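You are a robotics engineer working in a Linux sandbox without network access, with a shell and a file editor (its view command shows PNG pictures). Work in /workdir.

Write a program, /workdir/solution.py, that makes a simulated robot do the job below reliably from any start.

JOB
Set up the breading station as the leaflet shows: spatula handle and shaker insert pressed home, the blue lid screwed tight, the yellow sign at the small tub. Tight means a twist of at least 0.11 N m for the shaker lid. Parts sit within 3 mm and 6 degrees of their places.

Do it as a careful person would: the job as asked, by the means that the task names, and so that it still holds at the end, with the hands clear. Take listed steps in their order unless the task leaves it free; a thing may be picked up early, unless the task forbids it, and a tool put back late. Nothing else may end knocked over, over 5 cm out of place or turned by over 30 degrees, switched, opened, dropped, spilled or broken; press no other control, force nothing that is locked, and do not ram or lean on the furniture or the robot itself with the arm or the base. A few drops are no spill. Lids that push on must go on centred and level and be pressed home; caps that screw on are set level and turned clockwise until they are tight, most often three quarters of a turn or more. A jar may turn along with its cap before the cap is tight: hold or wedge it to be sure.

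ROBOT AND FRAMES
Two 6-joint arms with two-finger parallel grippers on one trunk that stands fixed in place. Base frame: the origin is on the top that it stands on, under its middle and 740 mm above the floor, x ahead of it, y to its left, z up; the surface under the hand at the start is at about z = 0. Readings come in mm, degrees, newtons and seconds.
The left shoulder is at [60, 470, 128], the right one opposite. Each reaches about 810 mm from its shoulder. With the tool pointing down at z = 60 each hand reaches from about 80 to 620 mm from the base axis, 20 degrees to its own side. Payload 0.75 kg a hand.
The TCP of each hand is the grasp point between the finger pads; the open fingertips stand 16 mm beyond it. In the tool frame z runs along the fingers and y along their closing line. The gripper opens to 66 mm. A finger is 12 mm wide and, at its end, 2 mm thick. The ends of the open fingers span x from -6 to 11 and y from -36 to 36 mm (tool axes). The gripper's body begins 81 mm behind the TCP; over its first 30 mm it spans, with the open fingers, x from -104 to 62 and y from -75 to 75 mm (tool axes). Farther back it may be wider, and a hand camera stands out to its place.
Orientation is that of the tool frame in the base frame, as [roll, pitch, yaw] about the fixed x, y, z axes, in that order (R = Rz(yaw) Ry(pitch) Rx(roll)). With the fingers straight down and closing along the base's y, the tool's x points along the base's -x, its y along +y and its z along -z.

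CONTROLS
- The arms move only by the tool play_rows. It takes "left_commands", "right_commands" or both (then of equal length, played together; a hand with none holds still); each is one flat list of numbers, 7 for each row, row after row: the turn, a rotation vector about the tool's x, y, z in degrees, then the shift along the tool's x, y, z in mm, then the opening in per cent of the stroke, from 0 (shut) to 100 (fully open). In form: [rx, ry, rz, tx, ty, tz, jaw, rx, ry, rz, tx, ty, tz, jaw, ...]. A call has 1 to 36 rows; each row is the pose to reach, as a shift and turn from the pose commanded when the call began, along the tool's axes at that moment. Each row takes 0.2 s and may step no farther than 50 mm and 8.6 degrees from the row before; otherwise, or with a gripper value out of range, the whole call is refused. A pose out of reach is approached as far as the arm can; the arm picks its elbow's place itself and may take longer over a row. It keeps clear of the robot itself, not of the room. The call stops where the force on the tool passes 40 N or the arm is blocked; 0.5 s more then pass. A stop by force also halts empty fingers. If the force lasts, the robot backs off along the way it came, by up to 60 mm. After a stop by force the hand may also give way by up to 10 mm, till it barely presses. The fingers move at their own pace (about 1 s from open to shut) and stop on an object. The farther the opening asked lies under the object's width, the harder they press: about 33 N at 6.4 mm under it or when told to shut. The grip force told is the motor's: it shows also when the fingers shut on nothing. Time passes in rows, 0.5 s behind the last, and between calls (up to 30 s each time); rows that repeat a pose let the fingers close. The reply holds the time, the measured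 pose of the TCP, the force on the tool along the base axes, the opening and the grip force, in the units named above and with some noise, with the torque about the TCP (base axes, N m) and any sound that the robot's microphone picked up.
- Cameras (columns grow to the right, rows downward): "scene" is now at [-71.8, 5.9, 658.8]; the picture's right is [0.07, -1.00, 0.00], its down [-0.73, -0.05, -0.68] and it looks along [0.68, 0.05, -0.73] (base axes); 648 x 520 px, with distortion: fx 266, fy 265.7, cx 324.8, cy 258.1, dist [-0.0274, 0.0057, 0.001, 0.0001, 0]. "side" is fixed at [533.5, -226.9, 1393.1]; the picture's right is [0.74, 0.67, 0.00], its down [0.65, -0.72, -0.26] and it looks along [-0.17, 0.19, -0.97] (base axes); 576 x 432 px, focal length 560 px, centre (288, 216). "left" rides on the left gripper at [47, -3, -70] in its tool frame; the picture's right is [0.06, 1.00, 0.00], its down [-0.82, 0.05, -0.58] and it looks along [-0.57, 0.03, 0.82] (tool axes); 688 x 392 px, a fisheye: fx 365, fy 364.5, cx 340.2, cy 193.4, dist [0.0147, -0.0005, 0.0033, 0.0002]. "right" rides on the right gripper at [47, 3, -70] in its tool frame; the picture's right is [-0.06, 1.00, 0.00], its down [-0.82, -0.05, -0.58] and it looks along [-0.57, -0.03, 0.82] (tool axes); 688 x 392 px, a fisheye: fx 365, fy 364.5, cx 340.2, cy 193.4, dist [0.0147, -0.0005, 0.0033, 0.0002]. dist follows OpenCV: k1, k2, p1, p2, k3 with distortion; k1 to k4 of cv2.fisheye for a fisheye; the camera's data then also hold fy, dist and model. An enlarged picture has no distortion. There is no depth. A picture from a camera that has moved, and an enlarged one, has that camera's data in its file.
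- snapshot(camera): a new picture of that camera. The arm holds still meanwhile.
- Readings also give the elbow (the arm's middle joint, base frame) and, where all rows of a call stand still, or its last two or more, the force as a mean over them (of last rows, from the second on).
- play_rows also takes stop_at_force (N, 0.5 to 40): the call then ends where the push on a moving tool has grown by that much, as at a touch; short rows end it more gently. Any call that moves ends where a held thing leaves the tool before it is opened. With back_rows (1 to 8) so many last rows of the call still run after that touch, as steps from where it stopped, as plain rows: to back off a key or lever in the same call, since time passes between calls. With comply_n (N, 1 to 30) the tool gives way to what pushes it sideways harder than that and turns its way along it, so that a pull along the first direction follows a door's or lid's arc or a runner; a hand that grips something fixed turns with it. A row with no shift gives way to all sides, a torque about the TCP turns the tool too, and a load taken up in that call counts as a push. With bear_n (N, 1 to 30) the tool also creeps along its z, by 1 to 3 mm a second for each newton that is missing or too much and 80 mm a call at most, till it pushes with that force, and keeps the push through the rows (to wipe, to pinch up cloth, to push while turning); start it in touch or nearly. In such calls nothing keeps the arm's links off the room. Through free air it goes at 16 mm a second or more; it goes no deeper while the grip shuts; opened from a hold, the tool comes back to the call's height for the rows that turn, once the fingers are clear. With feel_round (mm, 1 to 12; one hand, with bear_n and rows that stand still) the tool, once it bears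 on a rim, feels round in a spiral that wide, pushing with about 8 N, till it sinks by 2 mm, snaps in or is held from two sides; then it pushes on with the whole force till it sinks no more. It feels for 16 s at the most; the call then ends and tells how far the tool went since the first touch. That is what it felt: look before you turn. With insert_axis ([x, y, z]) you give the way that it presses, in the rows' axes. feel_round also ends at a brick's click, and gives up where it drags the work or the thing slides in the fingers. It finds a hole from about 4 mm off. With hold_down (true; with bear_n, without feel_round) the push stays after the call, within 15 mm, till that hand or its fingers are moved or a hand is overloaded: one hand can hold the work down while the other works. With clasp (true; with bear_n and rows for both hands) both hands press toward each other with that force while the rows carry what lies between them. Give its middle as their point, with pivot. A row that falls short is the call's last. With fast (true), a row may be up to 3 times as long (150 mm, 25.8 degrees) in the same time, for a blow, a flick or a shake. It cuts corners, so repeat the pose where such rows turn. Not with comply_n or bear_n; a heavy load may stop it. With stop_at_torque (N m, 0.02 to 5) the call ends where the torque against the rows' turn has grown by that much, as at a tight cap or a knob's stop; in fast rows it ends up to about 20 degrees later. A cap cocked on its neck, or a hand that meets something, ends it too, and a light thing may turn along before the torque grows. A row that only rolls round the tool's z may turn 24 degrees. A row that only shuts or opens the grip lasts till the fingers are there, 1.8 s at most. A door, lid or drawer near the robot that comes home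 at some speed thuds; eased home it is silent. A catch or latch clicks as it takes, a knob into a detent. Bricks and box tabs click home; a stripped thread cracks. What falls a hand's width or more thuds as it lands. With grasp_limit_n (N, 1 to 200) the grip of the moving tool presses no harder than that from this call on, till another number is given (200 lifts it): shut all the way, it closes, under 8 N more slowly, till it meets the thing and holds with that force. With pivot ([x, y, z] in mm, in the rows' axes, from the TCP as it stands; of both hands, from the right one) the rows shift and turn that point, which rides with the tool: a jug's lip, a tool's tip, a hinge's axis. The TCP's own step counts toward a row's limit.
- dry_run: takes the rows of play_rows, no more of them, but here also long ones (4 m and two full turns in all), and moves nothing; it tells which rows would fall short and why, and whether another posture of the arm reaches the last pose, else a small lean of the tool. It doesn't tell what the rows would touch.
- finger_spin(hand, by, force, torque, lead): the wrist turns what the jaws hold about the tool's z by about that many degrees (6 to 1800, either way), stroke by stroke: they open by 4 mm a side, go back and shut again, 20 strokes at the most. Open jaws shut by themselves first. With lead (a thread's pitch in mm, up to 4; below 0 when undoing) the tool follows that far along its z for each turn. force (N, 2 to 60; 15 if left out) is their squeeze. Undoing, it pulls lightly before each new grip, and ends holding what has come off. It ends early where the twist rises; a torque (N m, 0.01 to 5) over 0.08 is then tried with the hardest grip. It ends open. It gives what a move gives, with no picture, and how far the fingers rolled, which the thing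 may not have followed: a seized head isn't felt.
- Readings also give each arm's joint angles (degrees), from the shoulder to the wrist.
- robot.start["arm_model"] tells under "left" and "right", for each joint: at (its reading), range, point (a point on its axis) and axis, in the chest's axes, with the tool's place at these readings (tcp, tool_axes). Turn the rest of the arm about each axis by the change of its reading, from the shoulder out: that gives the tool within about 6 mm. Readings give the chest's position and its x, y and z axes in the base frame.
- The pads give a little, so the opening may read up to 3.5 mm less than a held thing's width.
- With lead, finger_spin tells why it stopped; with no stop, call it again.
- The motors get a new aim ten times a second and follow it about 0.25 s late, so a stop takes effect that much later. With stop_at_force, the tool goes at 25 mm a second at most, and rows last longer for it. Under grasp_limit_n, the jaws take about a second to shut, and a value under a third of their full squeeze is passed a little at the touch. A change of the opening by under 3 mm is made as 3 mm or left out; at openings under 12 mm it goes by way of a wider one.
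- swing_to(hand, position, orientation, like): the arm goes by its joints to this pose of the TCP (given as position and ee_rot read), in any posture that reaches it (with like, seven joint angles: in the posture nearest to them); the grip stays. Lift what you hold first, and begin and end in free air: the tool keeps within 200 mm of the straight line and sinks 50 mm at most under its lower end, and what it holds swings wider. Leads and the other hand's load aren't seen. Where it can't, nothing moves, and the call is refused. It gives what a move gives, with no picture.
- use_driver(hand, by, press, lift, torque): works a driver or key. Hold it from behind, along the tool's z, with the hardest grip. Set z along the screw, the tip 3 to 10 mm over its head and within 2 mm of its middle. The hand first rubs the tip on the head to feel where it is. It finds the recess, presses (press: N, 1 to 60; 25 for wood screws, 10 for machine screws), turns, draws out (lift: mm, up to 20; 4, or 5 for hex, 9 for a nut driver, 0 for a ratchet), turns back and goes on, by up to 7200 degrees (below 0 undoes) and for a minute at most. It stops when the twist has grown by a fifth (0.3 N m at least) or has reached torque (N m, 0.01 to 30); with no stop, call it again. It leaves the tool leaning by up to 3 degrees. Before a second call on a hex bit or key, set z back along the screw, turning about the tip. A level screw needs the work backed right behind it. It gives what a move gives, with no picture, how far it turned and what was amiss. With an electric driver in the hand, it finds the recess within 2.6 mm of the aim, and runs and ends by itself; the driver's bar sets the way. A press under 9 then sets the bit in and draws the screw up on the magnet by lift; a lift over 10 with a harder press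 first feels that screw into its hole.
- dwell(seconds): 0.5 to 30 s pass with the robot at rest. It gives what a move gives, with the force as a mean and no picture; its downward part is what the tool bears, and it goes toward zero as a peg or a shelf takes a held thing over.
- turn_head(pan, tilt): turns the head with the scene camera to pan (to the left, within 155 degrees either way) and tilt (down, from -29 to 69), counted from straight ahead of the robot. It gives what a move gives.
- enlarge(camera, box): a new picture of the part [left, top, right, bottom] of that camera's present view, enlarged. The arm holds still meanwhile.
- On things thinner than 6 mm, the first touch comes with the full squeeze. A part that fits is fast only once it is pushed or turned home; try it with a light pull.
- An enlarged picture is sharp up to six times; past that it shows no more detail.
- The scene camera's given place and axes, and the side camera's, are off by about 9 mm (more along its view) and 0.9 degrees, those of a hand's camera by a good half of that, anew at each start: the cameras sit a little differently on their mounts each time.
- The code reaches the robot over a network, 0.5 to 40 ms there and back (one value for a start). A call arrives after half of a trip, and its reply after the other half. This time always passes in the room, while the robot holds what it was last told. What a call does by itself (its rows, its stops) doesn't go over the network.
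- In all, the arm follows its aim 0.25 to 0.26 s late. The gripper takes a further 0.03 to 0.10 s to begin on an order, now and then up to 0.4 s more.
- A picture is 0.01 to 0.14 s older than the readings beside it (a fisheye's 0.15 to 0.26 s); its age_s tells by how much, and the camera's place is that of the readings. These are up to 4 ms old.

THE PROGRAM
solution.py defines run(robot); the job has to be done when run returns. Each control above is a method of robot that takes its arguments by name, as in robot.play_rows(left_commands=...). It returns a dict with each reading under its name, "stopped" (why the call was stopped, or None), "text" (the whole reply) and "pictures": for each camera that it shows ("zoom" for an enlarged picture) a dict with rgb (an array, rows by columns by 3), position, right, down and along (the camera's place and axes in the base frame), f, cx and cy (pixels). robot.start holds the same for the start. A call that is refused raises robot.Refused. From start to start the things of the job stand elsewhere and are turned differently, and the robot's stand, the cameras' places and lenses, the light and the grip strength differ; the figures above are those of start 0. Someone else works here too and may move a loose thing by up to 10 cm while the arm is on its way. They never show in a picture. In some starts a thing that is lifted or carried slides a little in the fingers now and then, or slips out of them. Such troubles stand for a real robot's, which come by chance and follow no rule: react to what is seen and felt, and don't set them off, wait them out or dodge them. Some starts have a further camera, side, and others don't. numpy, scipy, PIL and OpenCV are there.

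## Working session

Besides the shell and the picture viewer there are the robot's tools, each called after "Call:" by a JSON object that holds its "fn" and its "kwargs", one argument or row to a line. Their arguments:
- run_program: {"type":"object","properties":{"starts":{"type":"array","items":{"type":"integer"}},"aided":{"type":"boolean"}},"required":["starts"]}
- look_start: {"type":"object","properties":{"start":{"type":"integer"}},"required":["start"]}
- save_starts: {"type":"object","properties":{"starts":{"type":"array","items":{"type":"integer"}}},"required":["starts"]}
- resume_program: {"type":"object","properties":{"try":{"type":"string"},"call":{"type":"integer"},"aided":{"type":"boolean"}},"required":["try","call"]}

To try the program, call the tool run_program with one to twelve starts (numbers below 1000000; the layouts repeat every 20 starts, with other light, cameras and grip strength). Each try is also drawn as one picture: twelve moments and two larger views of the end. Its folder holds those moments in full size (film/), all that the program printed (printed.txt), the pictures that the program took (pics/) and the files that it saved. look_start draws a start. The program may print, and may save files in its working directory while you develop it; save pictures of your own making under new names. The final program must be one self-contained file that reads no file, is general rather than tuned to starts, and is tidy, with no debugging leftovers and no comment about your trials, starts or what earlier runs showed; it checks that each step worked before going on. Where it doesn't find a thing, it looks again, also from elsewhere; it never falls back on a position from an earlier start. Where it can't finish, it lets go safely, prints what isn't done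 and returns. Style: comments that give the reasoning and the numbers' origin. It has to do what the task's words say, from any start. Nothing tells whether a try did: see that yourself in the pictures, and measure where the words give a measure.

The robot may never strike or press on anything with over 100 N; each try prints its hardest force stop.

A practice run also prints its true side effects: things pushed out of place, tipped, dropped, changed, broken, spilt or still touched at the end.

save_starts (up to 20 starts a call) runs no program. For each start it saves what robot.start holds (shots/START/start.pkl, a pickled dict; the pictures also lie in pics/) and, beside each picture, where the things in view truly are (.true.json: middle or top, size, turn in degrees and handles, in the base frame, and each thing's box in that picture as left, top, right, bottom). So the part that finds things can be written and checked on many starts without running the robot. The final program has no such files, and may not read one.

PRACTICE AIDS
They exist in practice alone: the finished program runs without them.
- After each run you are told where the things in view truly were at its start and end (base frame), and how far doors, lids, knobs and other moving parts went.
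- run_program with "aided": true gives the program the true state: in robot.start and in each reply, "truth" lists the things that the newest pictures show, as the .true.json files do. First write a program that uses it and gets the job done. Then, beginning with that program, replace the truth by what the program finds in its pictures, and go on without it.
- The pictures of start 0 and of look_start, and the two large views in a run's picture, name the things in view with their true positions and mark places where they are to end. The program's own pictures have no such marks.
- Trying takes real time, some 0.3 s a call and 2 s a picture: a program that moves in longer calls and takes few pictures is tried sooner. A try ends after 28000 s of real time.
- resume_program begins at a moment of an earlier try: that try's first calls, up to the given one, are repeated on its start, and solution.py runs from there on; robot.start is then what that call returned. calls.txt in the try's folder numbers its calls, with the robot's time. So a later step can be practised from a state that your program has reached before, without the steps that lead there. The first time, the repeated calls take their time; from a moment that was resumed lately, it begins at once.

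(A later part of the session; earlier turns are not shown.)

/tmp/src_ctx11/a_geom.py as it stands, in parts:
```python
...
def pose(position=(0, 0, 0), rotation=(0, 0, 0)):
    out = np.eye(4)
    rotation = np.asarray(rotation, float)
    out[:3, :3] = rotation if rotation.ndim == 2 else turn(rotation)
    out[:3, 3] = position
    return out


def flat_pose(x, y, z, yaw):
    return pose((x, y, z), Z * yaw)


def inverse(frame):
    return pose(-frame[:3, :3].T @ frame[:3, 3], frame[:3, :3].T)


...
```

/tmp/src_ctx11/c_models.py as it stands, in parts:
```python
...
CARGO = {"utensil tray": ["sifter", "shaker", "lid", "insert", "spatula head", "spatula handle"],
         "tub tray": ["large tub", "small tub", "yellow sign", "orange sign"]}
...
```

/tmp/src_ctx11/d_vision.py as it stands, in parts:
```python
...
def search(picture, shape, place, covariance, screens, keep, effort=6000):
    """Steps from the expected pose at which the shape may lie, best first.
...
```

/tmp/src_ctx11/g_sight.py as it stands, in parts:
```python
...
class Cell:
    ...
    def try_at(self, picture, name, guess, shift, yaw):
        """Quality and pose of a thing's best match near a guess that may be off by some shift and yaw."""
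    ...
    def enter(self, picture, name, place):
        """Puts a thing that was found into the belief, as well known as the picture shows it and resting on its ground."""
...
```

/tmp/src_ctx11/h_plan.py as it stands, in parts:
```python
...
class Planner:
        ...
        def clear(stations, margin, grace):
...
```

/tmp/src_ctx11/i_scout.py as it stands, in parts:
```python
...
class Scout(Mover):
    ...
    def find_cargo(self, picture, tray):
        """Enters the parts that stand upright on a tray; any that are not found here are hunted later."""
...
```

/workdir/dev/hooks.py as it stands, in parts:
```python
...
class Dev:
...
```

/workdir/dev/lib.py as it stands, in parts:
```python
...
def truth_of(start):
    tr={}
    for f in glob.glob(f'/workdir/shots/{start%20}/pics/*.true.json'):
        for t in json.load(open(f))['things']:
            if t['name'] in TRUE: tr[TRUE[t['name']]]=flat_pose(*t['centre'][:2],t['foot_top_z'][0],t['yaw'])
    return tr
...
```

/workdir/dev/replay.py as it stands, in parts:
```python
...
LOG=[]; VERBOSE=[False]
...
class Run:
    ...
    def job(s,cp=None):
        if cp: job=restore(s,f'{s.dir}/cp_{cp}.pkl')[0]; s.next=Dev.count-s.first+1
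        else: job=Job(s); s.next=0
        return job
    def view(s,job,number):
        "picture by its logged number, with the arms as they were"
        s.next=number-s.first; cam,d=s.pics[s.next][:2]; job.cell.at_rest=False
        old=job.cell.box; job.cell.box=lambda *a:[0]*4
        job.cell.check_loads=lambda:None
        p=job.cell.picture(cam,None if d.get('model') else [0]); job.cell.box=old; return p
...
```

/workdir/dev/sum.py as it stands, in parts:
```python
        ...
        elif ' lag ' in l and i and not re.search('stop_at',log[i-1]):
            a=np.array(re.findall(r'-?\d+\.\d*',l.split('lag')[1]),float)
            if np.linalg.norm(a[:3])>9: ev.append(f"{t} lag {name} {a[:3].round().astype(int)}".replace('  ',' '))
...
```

```bash
cd /workdir && cat src/c_models.py | sed -n 1,179p; cat dev/lib.py; ls dev exp; ls runs | cut -c1-3 | uniq -c | tr '\n' ' '
```

```text
# ---------------------------------------------------------------------------------------------
# The things of the job. All sizes were measured from close-up pictures of them. Each thing's origin
# is the middle of its foot, and its x runs along its longer side.
# ---------------------------------------------------------------------------------------------

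BOARD_TOP, TRAY_FLOOR, SIFTER_PLATE = 12.0, 4.0, 8.6
# Middle (x, y), outer size, top and wall of each holder on the board and each stand on the trays.
HOLDERS = {
    "spatula head": (-85.2, 84.0, 58.0, 20.9, 54.0, 4.5),
    "shaker": (74.3, 83.8, 59.9, 59.9, 35.6, 4.5),
    "small tub": (-82.1, -18.3, 107.2, 107.2, 19.3, 4.4),
    "large tub": (74.3, -18.4, 132.2, 132.2, 19.3, 4.4),
    "yellow sign": (-82.1, -101.7, 58.8, 13.6, 23.8, 3.9),
    "orange sign": (74.2, -101.7, 58.8, 13.6, 23.8, 3.9),
}
STANDS = {
    "utensil tray": [(62.1, -21.2, 58.1, 19.0, 40.0, 4.0), (70.3, 100.0, 24.0, 16.0, 43.5, 4.0)],
    "tub tray": [(75.0, -100.2, 60.2, 14.6, 14.0, 4.0), (75.0, -20.0, 60.2, 14.6, 14.0, 4.0)],
}


class Thing:
    """period is the turn about z after which it looks the same, 0 for a round thing. Where its outline is the same
    upside down, patterns tell which way up it is: dark points in print, a hole or a hollow, as many light ones
    beside them, and the face's normal."""

    def __init__(self, shape, blocks, period, patterns=()):
        self.shape, self.blocks, self.period, self.patterns = shape, np.array(blocks), period, patterns
        corners = self.blocks.reshape(-1, 3)
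        self.low, self.high = corners.min(0), corners.max(0)
        self.middle = (self.low + self.high) / 2
        self.corners = block(*(self.high - self.low)[:2], self.low[2], self.high[2], *self.middle[:2])

    def upside_down(self, place):
        return place @ pose(Z * self.high[2], X * 180)


def add_holder(shape, holder, foot, wall_trust, top_trust, throat_trust):
    x, y, width, depth, top, wall = holder
    chamfer = 2.2
    rings = [rect(width - 2 * inset, depth - 2 * inset, z, x, y)
             for inset, z in ((0, foot), (0, top), (wall - chamfer, top), (wall, top - chamfer), (wall, foot))]
    shape.skin(rings, [wall_trust, top_trust, (throat_trust[0], 0.2 * throat_trust[1]), throat_trust, UNSEEN],
               [wall_trust, UNSEEN, UNSEEN, UNSEEN])
    return walls(rings[0], rings[1], wall)


def make_board():
    # The board and its holders' walls are wood on wood; only the grey rims stand out well.
    shape, blocks = Shape().skin([rect(310, 230, 0), rect(310, 230, BOARD_TOP)]), [block(310, 230, 0, BOARD_TOP)]
    for holder in HOLDERS.values():
        blocks += add_holder(shape, holder, BOARD_TOP, (0.15, 0), SHARP, SHARP)
    return Thing(shape, blocks, 360)


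def make_tray(stands):
    rings = [rect(241 - inset, 331 - inset, z, corner=12) for inset, z in ((4, 8.7), (0, 12.7), (4, 14.7))]
    shape = Shape().skin(rings, [UNSEEN, (0.5, 0.5), UNSEEN], solid=False)
    blocks = [block(241, 331, 0, TRAY_FLOOR)] + walls(rect(241, 331, 0), rect(241, 331, 14), 6)
    for stand in stands:
        blocks += add_holder(shape, stand, TRAY_FLOOR, OUTLINE, FAINT, UNSEEN)
    return Thing(shape, blocks, 360)


def make_leaflet():
    # A sheet that leans back by 30 degrees on its stand.
    sheet = np.array([[[210, y + 3, z], [-210, y + 3, z], [-210, y, z], [210, y, z]] for y, z in ((-98, 1), (55, 265))], float)
    bulk = np.r_[rect(420, 193, 0), rect(420, 44, 265, y=75)]
    return Thing(Shape().skin(sheet, [OUTLINE, SHARP], [SHARP]), [bulk], 360)


def make_head():
    blade = [rect(39.6, 2.4, 0), rect(47.6, 5.9, 4.6), rect(47.6, 10.9, 18.5), rect(47.6, 10.9, 55)]
    shape = Shape().skin(blade, [OUTLINE] * 3 + [UNSEEN], [OUTLINE, FAINT, FAINT])
    top = np.array([[23.8, 5.45], [7.45, 5.45], [7.45, 6.0]])  # it is a little thicker round the socket
    top = np.r_[top, top[::-1] * [-1, 1]]
    shape.skin([np.c_[np.r_[top, -top], np.full(12, z)] for z in (55, 75)], [UNSEEN, FAINT], [OUTLINE])
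    return Thing(shape.mark(rect(14.9, 6.4, 75), SHARP), [block(47.6, 10.9, 0, 75)], 180)


def make_bar(width, depth, height, patterns=()):
    shape = Shape().skin([rect(width, depth, z, corner=0.8) for z in (0, height)], [OUTLINE, FAINT], [OUTLINE])
    return Thing(shape, [block(width, depth, 0, height)], 180, patterns)


def make_sign():
    word, blank = (np.array([[x, 0, z] for x in range(-16, 17, 2) for z in heights]) for heights in ((27, 30), (21, 37)))
    return make_bar(50, 5, 42, [(word + 2.5 * side, blank + 2.5 * side, side) for side in (Y, -Y)])


def make_shaker():
    shape = Shape().skin([rect(side, side, z, corner=2) for side, z in ((49.5, 0), (49.5, 63), (40, 71.8))],
                         [OUTLINE] * 3, [OUTLINE] * 2)
    neck = [(19.7, 71.8), (19.7, 81.5), (18.6, 82.6), (16, 82.6), (16, 89.4), (14.9, 90.5), (12.9, 90.5)]
    shape.skin([circle(*ring) for ring in neck], [OUTLINE, (1, 0.3), (1, 0.3), (0.5, 0.2), (1, 0.3), (1, 0.3), SHARP],
               [OUTLINE, OUTLINE, UNSEEN, OUTLINE, OUTLINE, UNSEEN])
    return Thing(shape, [block(49.5, 49.5, 0, 68), block(34, 34, 68, 90.5)], 90)


def make_insert():
    shape = Shape().skin([circle(19.5, 0), circle(19.5, 9.6), circle(18.7, 10.4)], [OUTLINE, (1, 0.2), (1, 0.5)], [OUTLINE, UNSEEN])
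    shape.mark(circle(2.7, 10.4, sides=12), SHARP)
    return Thing(shape, [block(36, 36, 0, 10.4)], 0, [(circle(1, 10.4), circle(5.5, 10.4), Z)])


def make_lid():
    shape = Shape().skin([circle(24.6, 0), circle(24.6, 24)], [OUTLINE, FAINT], [OUTLINE])
    return Thing(shape, [block(46, 46, 0, 24)], 0, [(circle(14, 0), circle(22.3, 0), -Z)])


def make_sifter():
    top = SIFTER_PLATE
    shape = Shape().skin([rect(112.7, 112.7, 0), rect(112.7, 112.7, top)], [(0.5, 0), SHARP], [OUTLINE])
    knob = [(5.1, top), (5.1, 38.3), (7.9, 38.3), (11.2, 41.4), (11.2, 53.8), (7.9, 58)]
    shape.skin([circle(*ring, sides=24) for ring in knob], [UNSEEN] * 2 + [OUTLINE] * 4, [OUTLINE, UNSEEN] + [OUTLINE] * 3)
    return Thing(shape.mark(rect(104, 104, top), (0.5, 0.5)), [block(112.7, 112.7, 0, top), block(22, 22, top, 58)], 90)


def make_tub(side, height):
    # The walls, 2.7 thick, draw in by 4.5 toward the foot.
    rings = [rect(side - 9, side - 9, 6, corner=12), rect(side, side, height, corner=12),
             rect(side - 5.4, side - 5.4, height, corner=9.3), rect(side - 24.7, side - 24.7, 2.5, corner=9.4)]
    shape = Shape(milky=True).skin(rings, [OUTLINE, FAINT, OUTLINE, (0.5, 0.5)], [OUTLINE, UNSEEN, UNSEEN])
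    foot = side - 10
    return Thing(shape, [block(foot, foot, 0, 2.5)] + walls(rect(foot, foot, 0), rect(side, side, height), 2.7), 90)


THINGS = {
    "board": make_board(), "leaflet": make_leaflet(), **{name: make_tray(stands) for name, stands in STANDS.items()},
    "spatula head": make_head(), "spatula handle": make_bar(14, 6, 170),
    "shaker": make_shaker(), "insert": make_insert(), "lid": make_lid(), "sifter": make_sifter(),
    "small tub": make_tub(105, 44), "large tub": make_tub(130, 50),
    "yellow sign": make_sign(), "orange sign": make_sign(),
}
CARGO = {"utensil tray": ["sifter", "shaker", "lid", "insert", "spatula head", "spatula handle"],
         "tub tray": ["large tub", "small tub", "yellow sign", "orange sign"]}
PARTS = list(itertools.chain(*CARGO.values()))
REVERSIBLE = "spatula handle"  # its ends are alike, and either snaps in
# Their colours in the pictures, as red against green and yellow against blue (see Picture).
TINTS = {
    "utensil tray": (0.02, 0.08), "tub tray": (0.0, 0.05), "leaflet": (0.03, 0.1), "spatula head": (1.2, 0.6),
    "spatula handle": (0.37, 0.77), "shaker": (0.0, 0.39), "insert": (0.03, 0.1), "lid": (-0.4, -0.55),
    "sifter": (0.03, 0.1), "yellow sign": (0.15, 0.92), "orange sign": (0.52, 0.84),
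}


# ---------------------------------------------------------------------------------------------
# The gripper, in the tool's axes.
# ---------------------------------------------------------------------------------------------

STROKE, TIP = 66.0, 16.0
# Cross-sections of a finger as its camera shows them: z, least and most x, inner and outer face from the jaw's opening.
FINGER = [(-66, -23, 27, 2, 22), (-50, -21, 29, 2, 22), (-41, -19, 21, 1.7, 21), (-28, -15.1, 17.8, 3.1, 18.6), (TIP, -1.5, 8.9, -0.1, 0.3)]
# Rail, camera, motor bracket and wrist; together they fill the span that is given for the gripper's body.
BODY = np.array([block(60, 150, -115, -81), block(48, 56, -115, -58, x=48), block(104, 70, -140, -83, x=-52), block(80, 80, -235, -115)])


def finger_rings(opening, side):
    return [rect(high - low, outer - inner, z, (high + low) / 2, side * (opening + inner + outer) / 2)
            for z, low, high, inner, outer in FINGER]


@functools.lru_cache(maxsize=8)
def finger_shape(opening):
    shape = Shape()
    for side in (1, -1):
        shape.skin(finger_rings(opening, side), [UNSEEN] * 4 + [OUTLINE], [UNSEEN] * 3 + [OUTLINE])
    return shape


@functools.cache
def finger_blocks(opening):
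    out = []
    for side in (1, -1):
        rings = finger_rings(opening, side)
        out += [np.r_[rings[3], rings[4]], np.r_[rings[1], rings[3]], np.r_[rings[1] - 31 * Z, rings[1]]]
    return np.array(out)
import os
os.environ['OMP_NUM_THREADS']=os.environ['OPENBLAS_NUM_THREADS']='1'
import pickle,sys,time,json,glob
for f in sorted(glob.glob('/workdir/src/*.py')): exec(compile(open(f).read(),f,'exec'))
sys.path.insert(0,'/workdir/dev')
from mos import mosaic
np.set_printoptions(suppress=True,linewidth=190,precision=2)
TRUE={'breading board':'board','small breading tub':'small tub','mayo sign':'yellow sign','large breading tub':'large tub','crumbs sign':'orange sign','crumb sifter':'sifter','spatula head':'spatula head','herb shaker':'shaker','spatula handle':'spatula handle','shaker insert':'insert','shaker lid':'lid','utensil tray':'utensil tray','tub tray':'tub tray','breading station leaflet':'leaflet'}
def truth_of(start):
    tr={}
    for f in glob.glob(f'/workdir/shots/{start%20}/pics/*.true.json'):
        for t in json.load(open(f))['things']:
            if t['name'] in TRUE: tr[TRUE[t['name']]]=flat_pose(*t['centre'][:2],t['foot_top_z'][0],t['yaw'])
    return tr
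def draw(rgb,ms,k=2):
    im=np.ascontiguousarray((255*(rgb/255.)**0.7).astype(np.uint8)); im=cv2.resize(im,None,fx=k,fy=k,interpolation=cv2.INTER_CUBIC)
    for m,place in ms:
        px,n,_=m.outline.lay(place)
        for p,o,w in zip(px,m.offsets,m.weight):
            cv2.circle(im,tuple(np.rint((p*k+(k-1)/2)*4).astype(int)),5,(0,255,0) if abs(o)<1 and w>0 else (255,0,255),-1,cv2.LINE_AA,2)
    return im
def calls(p):
    f=open(p,'rb'); o=[]
    while True:
        try: o.append(pickle.load(f))
        except EOFError: return o
dev:
ba.py
ba_init.py
ba_show.py
bodies.pkl
build.sh
bundle.py
collect.py
collect2.py
collect3.py
collect4.py
crop.py
dim.json
drops.py
ends.py
err.pkl
err1.py
err2.py
err3.py
err4.py
err5.py
false_test.py
final_025.py
fing.py
found
hooks.py
ht.sh
hunt_test.py
lag.pkl
lay.py
lg.sh
lib.py
models_p.py
mos.py
rd.py
replay.py
rescue_test.py
rt.sh
sim.py
sub.py
sum.py
t1.py
t10.py
t11.py
t12.py
t13.py
t14.py
t2.py
t20.py
t21.py
t22.py
t23.py
t3.py
t4.py
t5.py
t6.py
t7.py
t8.py
t9.py

exp:
e1.py
e2.py
e3.py
e4.py
e5.py
e6.py
e7.py
e8.py
e9.py
      1 002       1 003       1 004       4 005       2 006       1 007      12 008       3 009       1 010       1 011       4 012       1 013       1 014       8 015       1 016       1 017       1 018       6 019       8 020       2 021       1 022      12 023       4 024      12 025       4 026       6 027      12 028      12 029 
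```

```bash
cd /workdir && cat dev/t22.py | head -50; cat dev/hooks.py
```

```text
exec(open('/workdir/dev/replay.py').read())
names=[d.split('/')[-1] for d in sorted(glob.glob('/workdir/runs/0[12]*')) if os.path.exists(d+'/raw/001_scene.jpg')]
names=[n for n in names if n[:3]>='019' and n[:3] not in ('021','022')]
order=[('board','leaflet'),('leaflet','board')][int(sys.argv[1])]; out=[]
for n in names:
    R=Run(n); job=R.job(); cell=job.cell; p=R.view(job,1)
    tr=truth_of(int(n.split('start')[1]))
    for _,_,r in R.log[:40]:
        for t in r.get('truth',[]):
            if TRUE.get(t['name']) in FURNITURE: tr.setdefault(TRUE[t['name']],flat_pose(*t['centre'][:2],0,t['yaw']))
    def near(g,t): return np.linalg.norm(g[:2,3]-tr[t][:2,3])<60 and abs(wrap(yaw_of(g)-yaw_of(tr[t]),360))<15
    row=[]
    for f in order:
        c=[x for x in cell.candidates(p,f,WORK_MIDDLE,450) if not cell.taken(f,x[1],30)]
        row.append(max([s for s,g,_ in c if near(g,f)],default=0)-max(s for s,g,_ in c if not near(g,f)))
        b=cell.seek(p,f,WORK_MIDDLE,450)
        if not b or not near(b[0],f): print(order,n,'BAD',f)
        if b: cell.enter(p,f,b[0])
    out.append(row)
out=np.array(out); print(order,len(out),'min',out.min(0),'p10',np.percentile(out,10,axis=0),'med',np.median(out,0))


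# ---- development hooks (not in the final program)
import os as _os, time as _time, pickle as _pickle
class Dev:
    log = None; t0 = _time.process_time(); pending = None; count = 0; truth = {}; now = 0.0; save = True; keep = []
def note(text):
    if Dev.log is None: Dev.log = open('log.txt', 'w', buffering=1)
    Dev.log.write(f"{Dev.now:6.1f} {_time.process_time() - Dev.t0:5.1f} {text}\n")
def flush_picture():
    if Dev.pending is not None and Dev.save:
        name, im = Dev.pending
        _os.makedirs('over', exist_ok=True); cv2.imwrite(f'over/{name}.jpg', im[..., ::-1], [cv2.IMWRITE_JPEG_QUALITY, 88])
    Dev.pending = None
def note_picture(cell, camera, picture):
    flush_picture(); Dev.count += 1
    if Dev.save: _os.makedirs('raw', exist_ok=True); cv2.imwrite(f'raw/{Dev.count:03d}_{camera}.jpg', picture.rgb[..., ::-1], [cv2.IMWRITE_JPEG_QUALITY, 96])
    Dev.pending = (f"{Dev.count:03d}_{camera}", np.ascontiguousarray(cv2.LUT(picture.rgb, (255 * (np.arange(256) / 255.) ** 0.7).astype(np.uint8))))
    note(f"   picture {Dev.count} {camera} f {picture.focal[0]:.0f}")
def note_match(cell, picture, name, found, place):
    if found is None or not found.count: note(f"      {name}: not in view"); return
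    w = cell.belief.pose('view')[:3, :3]
    note(f"      {name}: q {found.quality:.2f} n {found.count} sur {found.surprise:.0f} step {(w @ found.step[:3]).round(1)} {(w @ found.step[3:]).round(1)}")
    px = found.outline.lay(moved(place, found.step))[0]
    for p, o, wt in zip(px, found.offsets, found.weight):
        colour = ((0, 255, 0) if abs(o) < 1 and wt > 0 else (255, 0, 255)) if found.quality >= GOOD_MATCH else (255, 0, 0)
        cv2.circle(Dev.pending[1], tuple(np.rint(p * 4).astype(int)), 3, colour, -1, cv2.LINE_AA, 2)
TRUE={'breading board':'board','small breading tub':'small tub','mayo sign':'yellow sign','large breading tub':'large tub','crumbs sign':'orange sign','crumb sifter':'sifter','spatula head':'spatula head','herb shaker':'shaker','spatula handle':'spatula handle','shaker insert':'insert','shaker lid':'lid','utensil tray':'utensil tray','tub tray':'tub tray','breading station leaflet':'leaflet'}
class Logged:
    def __init__(s, robot):
        s.r = robot; s.start = robot.start; s.Refused = robot.Refused; s.calls = 0; s.file = open('calls.pkl', 'wb'); s.keep('start', {}, robot.start)
    def keep(s, name, k, r):
        Dev.now = r.get('time', Dev.now)
        for t in r.get('truth', []): Dev.truth[TRUE.get(t['name'])] = dict(t, when=Dev.now)
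        _pickle.dump((name, k, {**r, 'pictures': {c: {a: b for a, b in d.items() if a != 'rgb'} for c, d in r.get('pictures', {}).items()}}), s.file); s.file.flush()
    def __getattr__(s, name):
        f = getattr(s.r, name)
        def g(**k):
            s.calls += 1
            r = f(**k); s.keep(name, k, r)
            if name not in ('snapshot', 'enlarge', 'dwell'):
                h = k.get('hand') or ('left' if 'left_commands' in k else 'right')
                usual = ('left_', 'right_', 'chest', 'head pan', 'time', 'truth')
                extra = [l for l in r['text'].split('\n') if l and not l.startswith(usual) and 'joints allow' not in l]
                note(f"         #{s.calls} {name} {h[0]} {len(k.get(h + '_commands', [])) // 7} { {a: (np.round(b, 2).tolist()) for a, b in k.items() if 'commands' not in a and a != 'hand'} or ''} F{r[h + '_force']} T{r[h + '_wrist_torque']} w{r[h + '_grip_width']} {r['stopped'] or ''} {' | '.join(extra)[:400]}")
            return r
        return g
def note_state(job, name=None, arm=None):
    b = job.belief; o = []
    for a in job.arms.values():
        if arm in (None, a): o.append(f"{a.name} sd {np.sqrt(np.diag(b.scatter(a.name, 'board'))).round(1)} zeros {a.linkage.zeros.round(1)}")
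    if name:
        base = SEATS[name].base if arm is None or arm.load == name or b.frames[name].parent == SEATS[name].base else arm.name
        o = [f"{name} vs {base} sd {np.sqrt(np.diag(b.scatter(name, base))).round(2)}"]
        if arm is not None and arm.load == name: o.append(f"slid {difference(inverse(arm.grasp.pose) , b.frames[name].local).round(1)}")
        t, tb = Dev.truth.get(name), Dev.truth.get('board')
        if t and tb:
            B = flat_pose(*tb['centre'][:2], 0, tb['yaw']) @ inverse(b.pose('board')); P = B @ b.pose(name)
            o.append(f"truth-est {(np.array(t['centre']) - apply(P, THINGS[name].middle)).round(1)} yaw {wrap(t['yaw'] - yaw_of(P), THINGS[name].period or 1e-3):.0f} tilt {t['tilt']}/{tilt_of(P):.0f} age {Dev.now - t['when']:.0f}")
    note('      STATE ' + '; '.join(o))
def note_found(job, name, q):
    b = job.belief; P = b.pose(name); t, tb = Dev.truth.get(name), Dev.truth.get('board'); o = ''
    if t and tb:
        P2 = flat_pose(*tb['centre'][:2], 0, tb['yaw']) @ inverse(b.pose('board')) @ P
        o = f"truth-est {(np.array(t['centre']) - apply(P2, THINGS[name].middle)).round(1)} tilt {t['tilt']}"
    note(f"NOTE found {name} q {q:.2f} at {apply(P, THINGS[name].middle).round().astype(int)} tilt {tilt_of(P):.0f} {o}")
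def _plain(x):
    return {k: v for k, v in vars(x).items() if isinstance(v, (np.ndarray, float, int, str, list, tuple, bool, type(None), np.floating, set, collections.Counter)) and k != 'memory'}
def checkpoint(job, label, **extra):
    b = job.belief
    state = dict(frames={n: (f.parent, f.local) for n, f in b.frames.items() if isinstance(f, Frame)}, slots=b.slots, cov=b.covariance, extra=extra, count=Dev.count, truth=Dev.truth,
                 lenses={n: vars(l) for n, l in job.cell.lenses.items()}, memory=(job.memory[0] and dict(vars(job.memory[0]), maps={}, slopes=None), job.memory[1]), job=_plain(job), doubtful=job.cell.doubtful,
                 arms={n: (_plain(a), _plain(a.linkage), _plain(a.linkage.true), _plain(a.model), _plain(a.grasp) if getattr(a, 'grasp', None) else None) for n, a in job.arms.items()})
    calls = job.cell.robot.calls
    _pickle.dump(state, open(f"cp_{label.replace(' ', '_')}.pkl", 'wb'))
    note(f"=== CHECKPOINT {label} call {calls}")
def restore(robot, path):
    state = _pickle.load(open(path, 'rb'))
    first = _pickle.load(open('/workdir/shots/0/start.pkl', 'rb'))
    now = robot.start; robot.start = first; job = Job(robot); robot.start = now; b = job.belief
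    b.slots, b.covariance = state['slots'], state['cov']
    for n, (p, l) in state['frames'].items(): b.frames[n] = Frame(p, l)
    for n, v in state['lenses'].items(): vars(job.cell.lenses[n]).update(v)
    vars(job).update(state['job']); job.cell.doubtful = list(state['doubtful']); job.seated = set(job.seated) | {'board'}
    if state.get('memory', [None])[0]:
        p = Picture.__new__(Picture); vars(p).update(state['memory'][0]); job.memory = p, state['memory'][1]
    for n, (a, l, t, m, g) in state['arms'].items():
        arm = job.arms[n]; vars(arm).update(a); vars(arm.linkage).update(l); vars(arm.linkage.true).update(t); vars(arm.model).update(m)
        if g: arm.grasp = copy.copy(GRASPS['lid'][0]); vars(arm.grasp).update(g)
    Dev.count, Dev.truth = state['count'], state['truth']
    return job, state['extra']
_run = run
def run(robot):
    import traceback
    try:
        experiment(Logged(robot))
    except Exception:
        note(traceback.format_exc()); print(traceback.format_exc()[-600:])
    flush_picture(); print('cpu', round(_time.process_time() - Dev.t0), 'pictures', Dev.count)
def experiment(robot):
    _run(robot)
    if 'truth' in robot.start: robot.snapshot(camera='scene')
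Dev.drops = {}
_follow = Arm.follow
def _dropping(self, stations, step=40.0, touching=False, **o):
    "practice only: lets the load go at a share of its way"
    if step == 30.0 and Dev.drops.get(self.load):
        name = self.load; f = Dev.drops[name].pop(0)
        if f is None: return _follow(self, stations, step, touching, **o)
        path = self.spaced([self.joints] + list(stations), step, 7.0); k = max(1, int(round(f * len(path))))
        if k > 3: _follow(self, path[:k - 3], 33.0)
        self.jaw = self.held_at + 6
        note(f"NOTE drop {name} {f:.2f} at {(self.tool_at(path[max(k - 2, 0)]) @ self.cell.belief.frames[name].local)[:3, 3].round().astype(int)}")
        self.play(self.spaced([self.command] + [self.command_for(p, self.heading) for p in path[max(k - 3, 0):k]], 45.0, 8.3))
        self.jaw = 0; self.play([self.command] * 2)
        return "dropped"
    return _follow(self, stations, step, touching, **o)
Arm.follow = _dropping
```

```bash
cd /workdir && cat > dev/t24.py <<'E'
# cargo search on saved tray pictures; argv: dim factor, part of runs
exec(open('/workdir/dev/replay.py').read()); import re
Dev.save=False
dim=float(sys.argv[1]); part=int(sys.argv[2]); trays=sys.argv[3:] or ['tub']
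names=[d.split('/')[-1] for d in sorted(glob.glob('/workdir/runs/02[3-9]*')) if os.path.exists(d+'/raw/001_scene.jpg')][part::2]
old=Run.data
def data(s,k):
    d=old(s,k)
    if dim<1:
        rnd=np.random.default_rng(k); d['rgb']=np.clip(d['rgb']*dim+rnd.normal(size=d['rgb'].shape)*2.5*np.sqrt(1-dim*dim),0,255).astype(np.uint8)
    return d
Run.data=data; Q=collections.defaultdict(list); t0=time.process_time()
for n in names:
    log=open(f'/workdir/runs/{n}/log.txt').read().split('\n'); tr=truth_of(int(n.split('start')[1]))
    for tray in [t+' tray' for t in trays]:
        k=next((i for i,l in enumerate(log) if 'enter '+tray in l),None)
        if k is None: continue
        num=int(next(l for l in log[k::-1] if ' picture ' in l).split()[3])
        v=[float(x) for x in re.findall(r'-?\d+\.\d*',log[k].split('enter')[1])]
        R=Run(n); job=R.job(); cell=job.cell; R.view(job,1); p=R.view(job,num)
        if p.focal[0]<500: continue
        q,place=cell.try_at(p,tray,flat_pose(v[0],v[1],0,v[3]),8,2); cell.enter(p,tray,place); LOG.clear()
        job.find_cargo(p,tray)
        for c in CARGO[tray]:
            want=(inverse(tr[tray])@tr[c])[:2,3]
            got=(inverse(job.belief.pose(tray))@job.belief.pose(c))[:2,3] if c in job.belief.frames else None
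            q=[float(l.split()[l.split().index('q')+1]) for l in LOG if f'{c}: q' in l]
            if got is None or np.linalg.norm(got-want)>6: print(n,c,'MISSING' if got is None else f'WRONG {got-want}',[l.split('seek '+c)[1] for l in LOG if 'seek '+c in l][:6],flush=True)
            else: Q[c].append(q[-1])
print({c:(len(v),min(v),np.median(v)) for c,v in Q.items()},time.process_time()-t0)
E
(python3 dev/t24.py 1 0 > /tmp/a.txt 2>&1; python3 dev/t24.py 0.6 0 >> /tmp/a.txt 2>&1) & (python3 dev/t24.py 1 1 > /tmp/b.txt 2>&1;  python3 dev/t24.py 0.6 1 >> /tmp/b.txt 2>&1); wait; cat /tmp/a.txt /tmp/b.txt | cut -c1-250
```

```text
029_start7003 small tub MISSING [' [256. 399.   4.] 84 0.59 -> 0.32', ' [200. 405.   4.] 84 0.59 -> 0.37', ' [263. 399.   4.] 0 0.58 -> 0.31']
{'large tub': (25, 0.58, np.float64(0.76)), 'small tub': (24, 0.56, np.float64(0.79)), 'yellow sign': (25, 0.75, np.float64(0.86)), 'orange sign': (25, 0.75, np.float64(0.84))} 36.535212477
023_start2001 large tub MISSING [' [266. 276.   4.] 13 0.47 -> 0.24', ' [351. 300.   4.] 18 0.45 -> 0.28', ' [417. 318.   4.] 13 0.44 -> 0.21']
023_start2001 small tub MISSING [' [332. 282.   4.] 17 0.52 -> 0.22', ' [417. 306.   4.] 17 0.48 -> 0.22', ' [326. 282.   4.] 6 0.48 -> 0.22']
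024_start2003 large tub MISSING [' [216. 396.   4.] 85 0.43 -> 0.37', ' [222. 396.   4.] 0 0.42 -> 0.35', ' [222. 414.   4.] 85 0.40 -> 0.33']
026_start4013 large tub MISSING [' [240. 250.   4.] 14 0.48 -> 0.33', ' [314. 269.   4.] 14 0.45 -> 0.28', ' [393. 287.   4.] 14 0.43 -> 0.27']
026_start4013 small tub MISSING [' [295. 250.   4.] 11 0.50 -> 0.21', ' [308. 257.   4.] 17 0.48 -> 0.21', ' [234. 238.   4.] 17 0.46 -> 0.30']
027_start5009 small tub MISSING [' [309. 215.   4.] 11 0.49 -> 0.32', ' [389. 234.   4.] 11 0.46 -> 0.27', ' [241. 197.   4.] 11 0.46 -> 0.34']
028_start6003 large tub MISSING [' [218. 400.   4.] 85 0.49 -> 0.38', ' [218. 400.   4.] 0 0.48 -> 0.38', ' [218. 413.   4.] 81 0.43 -> 0.38']
028_start6015 large tub MISSING [' [272. 262.   4.] 20 0.39 -> 0.31', ' [349. 294.   4.] 20 0.38 -> 0.26', ' [420. 435.   4.] 25 0.38 -> 0.43']
028_start6015 small tub MISSING [' [336. 275.   4.] 24 0.45 -> 0.25', ' [330. 275.   4.] 36 0.40 -> 0.24', ' [349. 281.   4.] 18 0.40 -> 0.24']
029_start7003 large tub MISSING [' [206. 399.   4.] 85 0.47 -> 0.34', ' [206. 399.   4.] 0 0.46 -> 0.36', ' [212. 418.   4.] 81 0.42 -> 0.35']
029_start7003 small tub MISSING [' [262. 393.   4.] 78 0.47 -> 0.28', ' [262. 393.   4.] 0 0.47 -> 0.28', ' [200. 399.   4.] 84 0.45 -> 0.33']
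{'yellow sign': (25, 0.74, np.float64(0.8)), 'orange sign': (25, 0.69, np.float64(0.78)), 'large tub': (19, 0.49, np.float64(0.63)), 'small tub': (20, 0.57, np.float64(0.655))} 36.371844804
027_start5003 large tub MISSING [' [ 393. -183.    4.] 9 0.64 -> 0.37', ' [ 375. -255.    4.] 9 0.63 -> 0.39', ' [ 387. -165.    4.] 13 0.62 -> 0.24']
027_start5003 small tub WRONG [105.6  142.32] [' [ 375. -171.    4.] 11 0.82 -> 0.51', ' [ 375. -159.    4.] 6 0.77 -> 0.53', ' [ 363. -171.    4.] 0 0.75 -> 0.47']
027_start5003 yellow sign MISSING [' [ 296. -178.    4.] 9 0.48 -> 0.38', ' [ 287. -178.    4.] 0 0.48 -> 0.33', ' [ 272. -169.    4.] 0 0.47 -> 0.42']
027_start5003 orange sign WRONG [-205.06  -30.51] [' [320. -69.   0.] 163 0.66 -> 0.33', ' [317. -75.   0.] 171 0.64 -> 0.27', ' [ 504. -338.    0.] 154 0.64 -> 0.70']
{'large tub': (24, 0.58, np.float64(0.775)), 'small tub': (24, 0.52, np.float64(0.785)), 'yellow sign': (24, 0.78, np.float64(0.875)), 'orange sign': (24, 0.8, np.float64(0.85))} 36.680083283
023_start2003 large tub MISSING [' [219. 394.   4.] 86 0.43 -> 0.35', ' [219. 394.   4.] 0 0.41 -> 0.33', ' [219. 418.   4.] 86 0.41 -> 0.27']
023_start2003 small tub MISSING [' [249. 514.   4.] 84 0.51 -> 0.42', ' [249. 514.   4.] 0 0.48 -> 0.42', ' [207. 388.   4.] 84 0.45 -> 0.38']
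023_start2009 large tub MISSING [' [226. 219.   4.] 14 0.45 -> 0.32', ' [302. 238.   4.] 14 0.43 -> 0.30', ' [377. 257.   4.] 14 0.42 -> 0.30']
023_start2009 small tub MISSING [' [283. 219.   4.] 12 0.49 -> 0.31', ' [371. 245.   4.] 12 0.45 -> 0.25', ' [302. 226.   4.] 6 0.44 -> 0.27']
023_start2015 large tub MISSING [' [263. 263.   4.] 25 0.43 -> 0.36', ' [341. 302.   4.] 25 0.42 -> 0.29', ' [347. 224.   0.] 85 0.42 -> 0.20']
023_start2015 small tub MISSING [' [334. 282.   4.] 24 0.46 -> 0.26', ' [321. 282.   4.] 30 0.45 -> 0.30', ' [406. 315.   4.] 18 0.43 -> 0.27']
027_start5003 large tub MISSING [' [ 399. -184.    4.] 9 0.59 -> 0.36', ' [ 405. -178.    4.] 0 0.57 -> 0.35', ' [ 393. -165.    4.] 14 0.56 -> 0.29']
027_start5003 small tub WRONG [106.02 163.78] [' [ 387. -165.    4.] 11 0.76 -> 0.52', ' [ 380. -147.    4.] 11 0.72 -> 0.51', ' [ 387. -172.    4.] 0 0.71 -> 0.46']
027_start5003 yellow sign MISSING []
027_start5003 orange sign WRONG [-182.93   18.25] [' [ 474. -319.    4.] 154 0.49 -> 0.54', ' [336. -70.   0.] 171 0.49 -> 0.44', ' [342. -67.   0.] 163 0.48 -> 0.27']
027_start5012 small tub MISSING [' [298. 375.   4.] 11 0.50 -> 0.26', ' [381. 393.   4.] 17 0.46 -> 0.30', ' [233. 363.   4.] 11 0.46 -> 0.36']
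028_start6001 large tub MISSING [' [336. 317.   4.] 13 0.46 -> 0.25', ' [414. 335.   4.] 13 0.45 -> 0.24', ' [258. 293.   4.] 13 0.44 -> 0.23']
028_start6001 small tub MISSING [' [318. 299.   4.] 17 0.52 -> 0.23', ' [330. 305.   4.] 11 0.48 -> 0.20', ' [408. 323.   4.] 17 0.48 -> 0.26']
028_start6004 small tub MISSING [' [338. 349.   4.] 5 0.49 -> 0.25', ' [333. 349.   4.] 85 0.48 -> 0.25', ' [431. 349.   4.] 0 0.45 -> 0.23']
028_start6013 large tub MISSING [' [241. 271.   4.] 13 0.50 -> 0.30', ' [319. 289.   4.] 13 0.45 -> 0.29', ' [397. 307.   4.] 13 0.44 -> 0.27']
028_start6013 small tub MISSING [' [301. 271.   4.] 11 0.52 -> 0.29', ' [235. 259.   4.] 11 0.49 -> 0.28', ' [313. 277.   4.] 17 0.48 -> 0.27']
029_start7001 large tub MISSING [' [263. 294.   4.] 13 0.45 -> 0.22', ' [341. 312.   4.] 13 0.43 -> 0.21', ' [420. 330.   4.] 13 0.42 -> 0.20']
029_start7001 small tub MISSING [' [323. 294.   4.] 17 0.51 -> 0.23', ' [329. 294.   4.] 6 0.48 -> 0.18', ' [414. 318.   4.] 17 0.45 -> 0.25']
029_start7010 small tub MISSING [' [336. 376.   4.] 5 0.48 -> 0.26', ' [330. 381.   4.] 16 0.46 -> 0.26', ' [348. 376.   4.] 16 0.45 -> 0.27']
029_start7013 large tub MISSING [' [235. 255.   4.] 13 0.49 -> 0.36', ' [308. 273.   4.] 13 0.45 -> 0.28', ' [392. 292.   4.] 13 0.44 -> 0.25']
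029_start7013 small tub MISSING [' [289. 255.   4.] 17 0.51 -> 0.29', ' [229. 243.   4.] 11 0.48 -> 0.32', ' [302. 255.   4.] 6 0.48 -> 0.20']
{'yellow sign': (24, 0.68, np.float64(0.83)), 'orange sign': (24, 0.66, np.float64(0.8)), 'large tub': (17, 0.51, np.float64(0.66)), 'small tub': (14, 0.6, np.float64(0.67))} 35.990286096999995
```

```bash
cd /workdir && grep -n "seek(" src/*.py; grep -E "FIND|hunt .* at \[(41[0-9]|25[0-9]|24[0-9])\. +5[0-9][0-9]" runs/029_start7003/log.txt | cut -c1-170 | head -40; sed -n 163,200p runs/029_start7003/log.txt | cut -c1-150 | grep -v lag
```

```text
src/g_sight.py:198:    def seek(self, picture, name, middle, radius, tries=4, least=GOOD_MATCH):
src/i_scout.py:93:        for rough in cell.seek(cell.picture("scene"), name, middle, radius)[:2]:
src/i_scout.py:106:        for rough in cell.seek(cell.picture("scene"), trays[0], WORK_MIDDLE, 650, tries=5, least=0.3)[:3]:
src/i_scout.py:129:            for place in cell.seek(picture, name, self.belief.pose(tray)[:3, 3], 190, tries=3)[:1]:
  71.4  29.2    FIND large tub
 183.1  90.0    FIND small tub
 310.4 146.6       hunt small tub spot [316. 548.   0.] 17: q 0.66 gap -0.2 at [251. 534.  26.] tilt 0 pat 0.00 0.00
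 329.0 150.9    FIND large tub
 385.3 182.9       hunt large tub spot [388. 528.   0.] 19: q 0.72 gap -0.6 at [416. 510.  29.] tilt 0 pat 0.00 0.00
 385.3 183.4       hunt large tub spot [388. 528.   0.] 19: q 0.56 gap 7.4 at [417. 511.  37.] tilt 179 pat 0.00 0.00
 567.4 265.1       hunt large tub spot [440. 480.   0.] 19: q 0.70 gap -0.3 at [414. 510.  29.] tilt 0 pat 0.00 0.00
 567.4 268.5    FIND small tub
 677.7 319.5       hunt small tub spot [288. 532.   0.] 17: q 0.67 gap -1.2 at [251. 535.  25.] tilt 0 pat 0.00 0.00
 677.7 320.8       hunt small tub spot [288. 532.   0.] 17: q 0.52 gap 3.0 at [247. 531.  31.] tilt 1 pat 0.00 0.00
 834.5 378.7    FIND small tub
 905.8 415.9       hunt small tub spot [384. 532.   0.] 17: q 0.47 gap 3.6 at [414. 509.  60.] tilt 172 pat 0.00 0.00
 947.6 430.7       hunt small tub spot [288. 532.   0.] 17: q 0.71 gap -0.7 at [251. 534.  26.] tilt 0 pat 0.00 0.00
 947.6 431.3       hunt small tub spot [288. 532.   0.] 17: q 0.46 gap 6.2 at [244. 531.  51.] tilt 159 pat 0.00 0.00
1229.3 535.7       hunt small tub spot [452. 512.   0.] 17: q 0.48 gap -1.9 at [419. 518.  48.] tilt 175 pat 0.00 0.00
1229.3 536.4       hunt small tub spot [452. 512.   0.] 17: q 0.46 gap -3.0 at [419. 518.  49.] tilt 173 pat 0.00 0.00
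1229.3 537.2       hunt small tub spot [452. 512.   0.] 17: q 0.52 gap 5.0 at [414. 508.  55.] tilt 180 pat 0.00 0.00
1229.3 537.5       hunt small tub spot [452. 512.   0.] 17: q 0.52 gap 2.6 at [419. 513.  50.] tilt 180 pat 0.00 0.00
  71.4  29.2    FIND large tub
  71.4  29.3    picture 26 scene f 1248
  71.4  29.7       route left via 0 margin 15; ends 40 40 None top [387. 278.]
  78.7  29.8          #48 play_rows l 20  F[-8.1, -3.3, -3.8] T[0.02, 0.09, 0.07] w66.0  
  80.3  29.9          #49 play_rows l 5  F[-8.0, -3.6, -3.3] T[0.0, 0.06, 0.13] w66.0  
  81.3  29.9    picture 27 left f 365
  81.3  30.3       board: q 0.71 n 260 sur 2 step [-0.4  1.6 -2.3] [ 0.3  0.  -0. ]
  81.3  30.3       utensil tray: not in view
  81.3  30.6       tub tray: q 0.82 n 250 sur 3 step [ 1.2 -2.6  0.1] [ 0.  -0.2 -0. ]
  81.3  31.0       route left via 0 margin 15; ends 40 40 None top [372. 167.]
  85.1  31.1          #52 play_rows l 10  F[4.1, 7.1, 1.3] T[0.15, 0.02, -0.09] w66.0  
  86.2  31.3    picture 28 left f 365
  86.2  31.7       board: q 0.66 n 260 sur 1 step [-0.9  0.4 -1.8] [ 0.2  0.1 -0.1]
  86.2  31.7       utensil tray: q 0.55 n 36 sur 0 step [ 0.1 -0.1  0.4] [-0. -0.  0.]
  86.2  31.9       tub tray: q 0.77 n 169 sur 2 step [ 0.2 -1.8 -0.5] [0.1 0.1 0.1]
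  86.2  40.8       hunt large tub spot [340. 484.   0.] 19: q 0.60 gap -26.3 at [352. 406.  55.] tilt 32 pat 0.00 0.00
  86.2  41.2       hunt large tub spot [340. 484.   0.] 19: q 0.61 gap -17.8 at [362. 406.  56.] tilt 32 pat 0.00 0.00
  86.2  41.7       hunt large tub spot [340. 484.   0.] 19: q 0.60 gap -19.5 at [359. 403.  58.] tilt 28 pat 0.00 0.00
  86.2  42.1       hunt large tub spot [340. 484.   0.] 19: q 0.65 gap -18.3 at [357. 405.  54.] tilt 31 pat 0.00 0.00
  86.2  42.5       hunt large tub spot [340. 484.   0.] 19: q 0.65 gap -6.9 at [370. 404.  54.] tilt 31 pat 0.00 0.00
  86.2  43.0       hunt large tub spot [340. 484.   0.] 19: q 0.61 gap -21.8 at [353. 402.  57.] tilt 28 pat 0.00 0.00
  86.2  43.7       hunt large tub spot [340. 484.   0.] 19: q 0.37 gap -12.9 at [338. 482.  29.] tilt 1 pat 0.00 0.00
  86.2  43.9       route left via 0 margin 15; ends 40 40 None top [233. 278.]
 103.0  44.0          #55 play_rows l 17  F[-2.3, 1.0, -6.7] T[0.02, -0.09, -0.14] w66.0  
 104.1  44.0    picture 29 scene f 1224
 104.1  44.3       route left via 0 margin 15; ends 40 40 None top [245. 273.]
 109.2  44.4          #58 play_rows l 20  F[1.2, 0.9, 3.8] T[-0.06, 0.17, 0.04] w66.0  
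 110.2  44.5    picture 30 left f 365
 110.2  44.5       board: q 0.63 n 260 sur 0 step [-0.2  0.6 -0.9] [ 0.1 -0.1 -0.1]
 110.2  44.6       utensil tray: q 0.59 n 70 sur 0 step [ 0.6 -0.1 -0. ] [ 0.  -0.2  0. ]
 110.2  45.1       tub tray: q 0.72 n 227 sur 1 step [ 0.  -1.7 -0.5] [0.  0.  0.1]
 110.2  45.5       route left via 0 margin 15; ends 40 40 None top [383. 166.]
 114.6  45.6          #61 play_rows l 13  F[-9.0, -0.7, -4.1] T[-0.04, 0.05, 0.13] w66.0  
```

```bash
cd /workdir && python3 - <<'E'
import glob,re,collections,numpy as np
for d in sorted(glob.glob('runs/02[369]*')):
    cam=None; Q=collections.defaultdict(list)
    for l in open(d+'/log.txt'):
        m=re.search(r'picture \d+ (\w+) f (\d+)',l)
        if m: cam=('S' if m[1]=='scene' else 'H')
        m=re.search(r'(small|large) tub: q ([\d.]+)',l)
        if m: Q[cam].append(float(m[2]))
    mv=[re.sub(r'\s+',' ',l[12:]).strip()[:60] for l in open(d+'/log.txt') if 'NOTE found' in l or (m:=re.search(r'tracked .*\[(.*)\]',l)) and np.abs(np.array(m[1].split(),float)).max()>15]
    print(d[5:],' '.join(f"{c} min {min(v):.2f} p25 {np.percentile(v,25):.2f} n<.45 {sum(x<.45 for x in v)}/{len(v)}" for c,v in sorted(Q.items())),mv)
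E
```

```text
023_start2001 H min 0.55 p25 0.61 n<.45 0/12 S min 0.46 p25 0.53 n<.45 0/35 []
023_start2003 H min 0.52 p25 0.57 n<.45 0/12 S min 0.60 p25 0.70 n<.45 0/37 ['NOTE found shaker q 0.90 at [ 266 -170 51] tilt 1 truth-est ']
023_start2004 H min 0.48 p25 0.65 n<.45 0/12 S min 0.66 p25 0.83 n<.45 0/37 ['NOTE found sifter q 1.15 at [ 381 -222 34] tilt 0 truth-est ']
023_start2006 H min 0.64 p25 0.68 n<.45 0/12 S min 0.63 p25 0.73 n<.45 0/35 []
023_start2008 H min 0.46 p25 0.50 n<.45 0/12 S min 0.61 p25 0.76 n<.45 0/37 ['NOTE found insert q 1.17 at [ 257 -300 9] tilt 1 truth-est [']
023_start2009 H min 0.41 p25 0.53 n<.45 3/13 S min 0.43 p25 0.53 n<.45 2/32 []
023_start2010 H min 0.60 p25 0.70 n<.45 0/12 S min 0.61 p25 0.72 n<.45 0/35 []
023_start2012 H min 0.45 p25 0.59 n<.45 0/12 S min 0.60 p25 0.68 n<.45 0/35 []
023_start2014 H min 0.52 p25 0.60 n<.45 0/12 S min 0.64 p25 0.78 n<.45 0/35 []
023_start2015 H min 0.41 p25 0.59 n<.45 2/15 S min 0.41 p25 0.59 n<.45 2/41 ['NOTE found large tub q 0.82 at [416 429 29] tilt 0 truth-est']
023_start2017 H min 0.50 p25 0.58 n<.45 0/12 S min 0.57 p25 0.72 n<.45 0/35 []
023_start2019 H min 0.11 p25 0.62 n<.45 2/13 S min 0.17 p25 0.77 n<.45 2/37 ['NOTE found shaker q 0.92 at [186 -53 25] tilt 90 truth-est [', 'NOTE found small tub q 1.06 at [302 486 29] tilt 0 truth-est', 'NOTE found large tub q 0.90 at [344 45 36] tilt 0 truth-est ']
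026_start4000 H min 0.58 p25 0.65 n<.45 0/10 S min 0.67 p25 0.76 n<.45 0/32 []
026_start4011 H min 0.45 p25 0.66 n<.45 0/10 S min 0.62 p25 0.77 n<.45 0/30 []
026_start4013 H min 0.57 p25 0.65 n<.45 0/10 S min 0.53 p25 0.61 n<.45 0/32 []
026_start4018 H min 0.54 p25 0.57 n<.45 0/10 S min 0.65 p25 0.70 n<.45 0/34 []
029_start7000 H min 0.48 p25 0.57 n<.45 0/10 S min 0.68 p25 0.76 n<.45 0/32 []
029_start7001 H min 0.45 p25 0.64 n<.45 0/10 S min 0.47 p25 0.51 n<.45 0/38 ['NOTE found insert q 1.05 at [409 81 20] tilt 166']
029_start7003 H min 0.39 p25 0.46 n<.45 2/8 S min 0.45 p25 0.56 n<.45 0/29 ['NOTE found large tub q 0.72 at [416 510 29] tilt 0', 'NOTE found small tub q 0.71 at [251 534 26] tilt 0']
029_start7006 H min 0.60 p25 0.66 n<.45 0/10 S min 0.69 p25 0.80 n<.45 0/34 []
029_start7009 H min 0.58 p25 0.61 n<.45 0/10 S min 0.61 p25 0.80 n<.45 0/28 []
029_start7010 H min 0.36 p25 0.54 n<.45 2/10 S min 0.60 p25 0.67 n<.45 0/32 []
029_start7012 H min 0.51 p25 0.56 n<.45 0/10 S min 0.63 p25 0.78 n<.45 0/32 []
029_start7013 H min 0.46 p25 0.54 n<.45 0/10 S min 0.58 p25 0.67 n<.45 0/32 []
029_start7014 H min 0.58 p25 0.61 n<.45 0/10 S min 0.52 p25 0.58 n<.45 0/32 []
029_start7017 H min 0.62 p25 0.70 n<.45 0/10 S min 0.60 p25 0.82 n<.45 0/32 []
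029_start7018 H min 0.57 p25 0.62 n<.45 0/10 S min 0.60 p25 0.67 n<.45 0/34 []
029_start7019 H min 0.60 p25 0.69 n<.45 0/10 S min 0.61 p25 0.74 n<.45 0/32 ['tracked board [-38.1 52.3 -0.7]']
```

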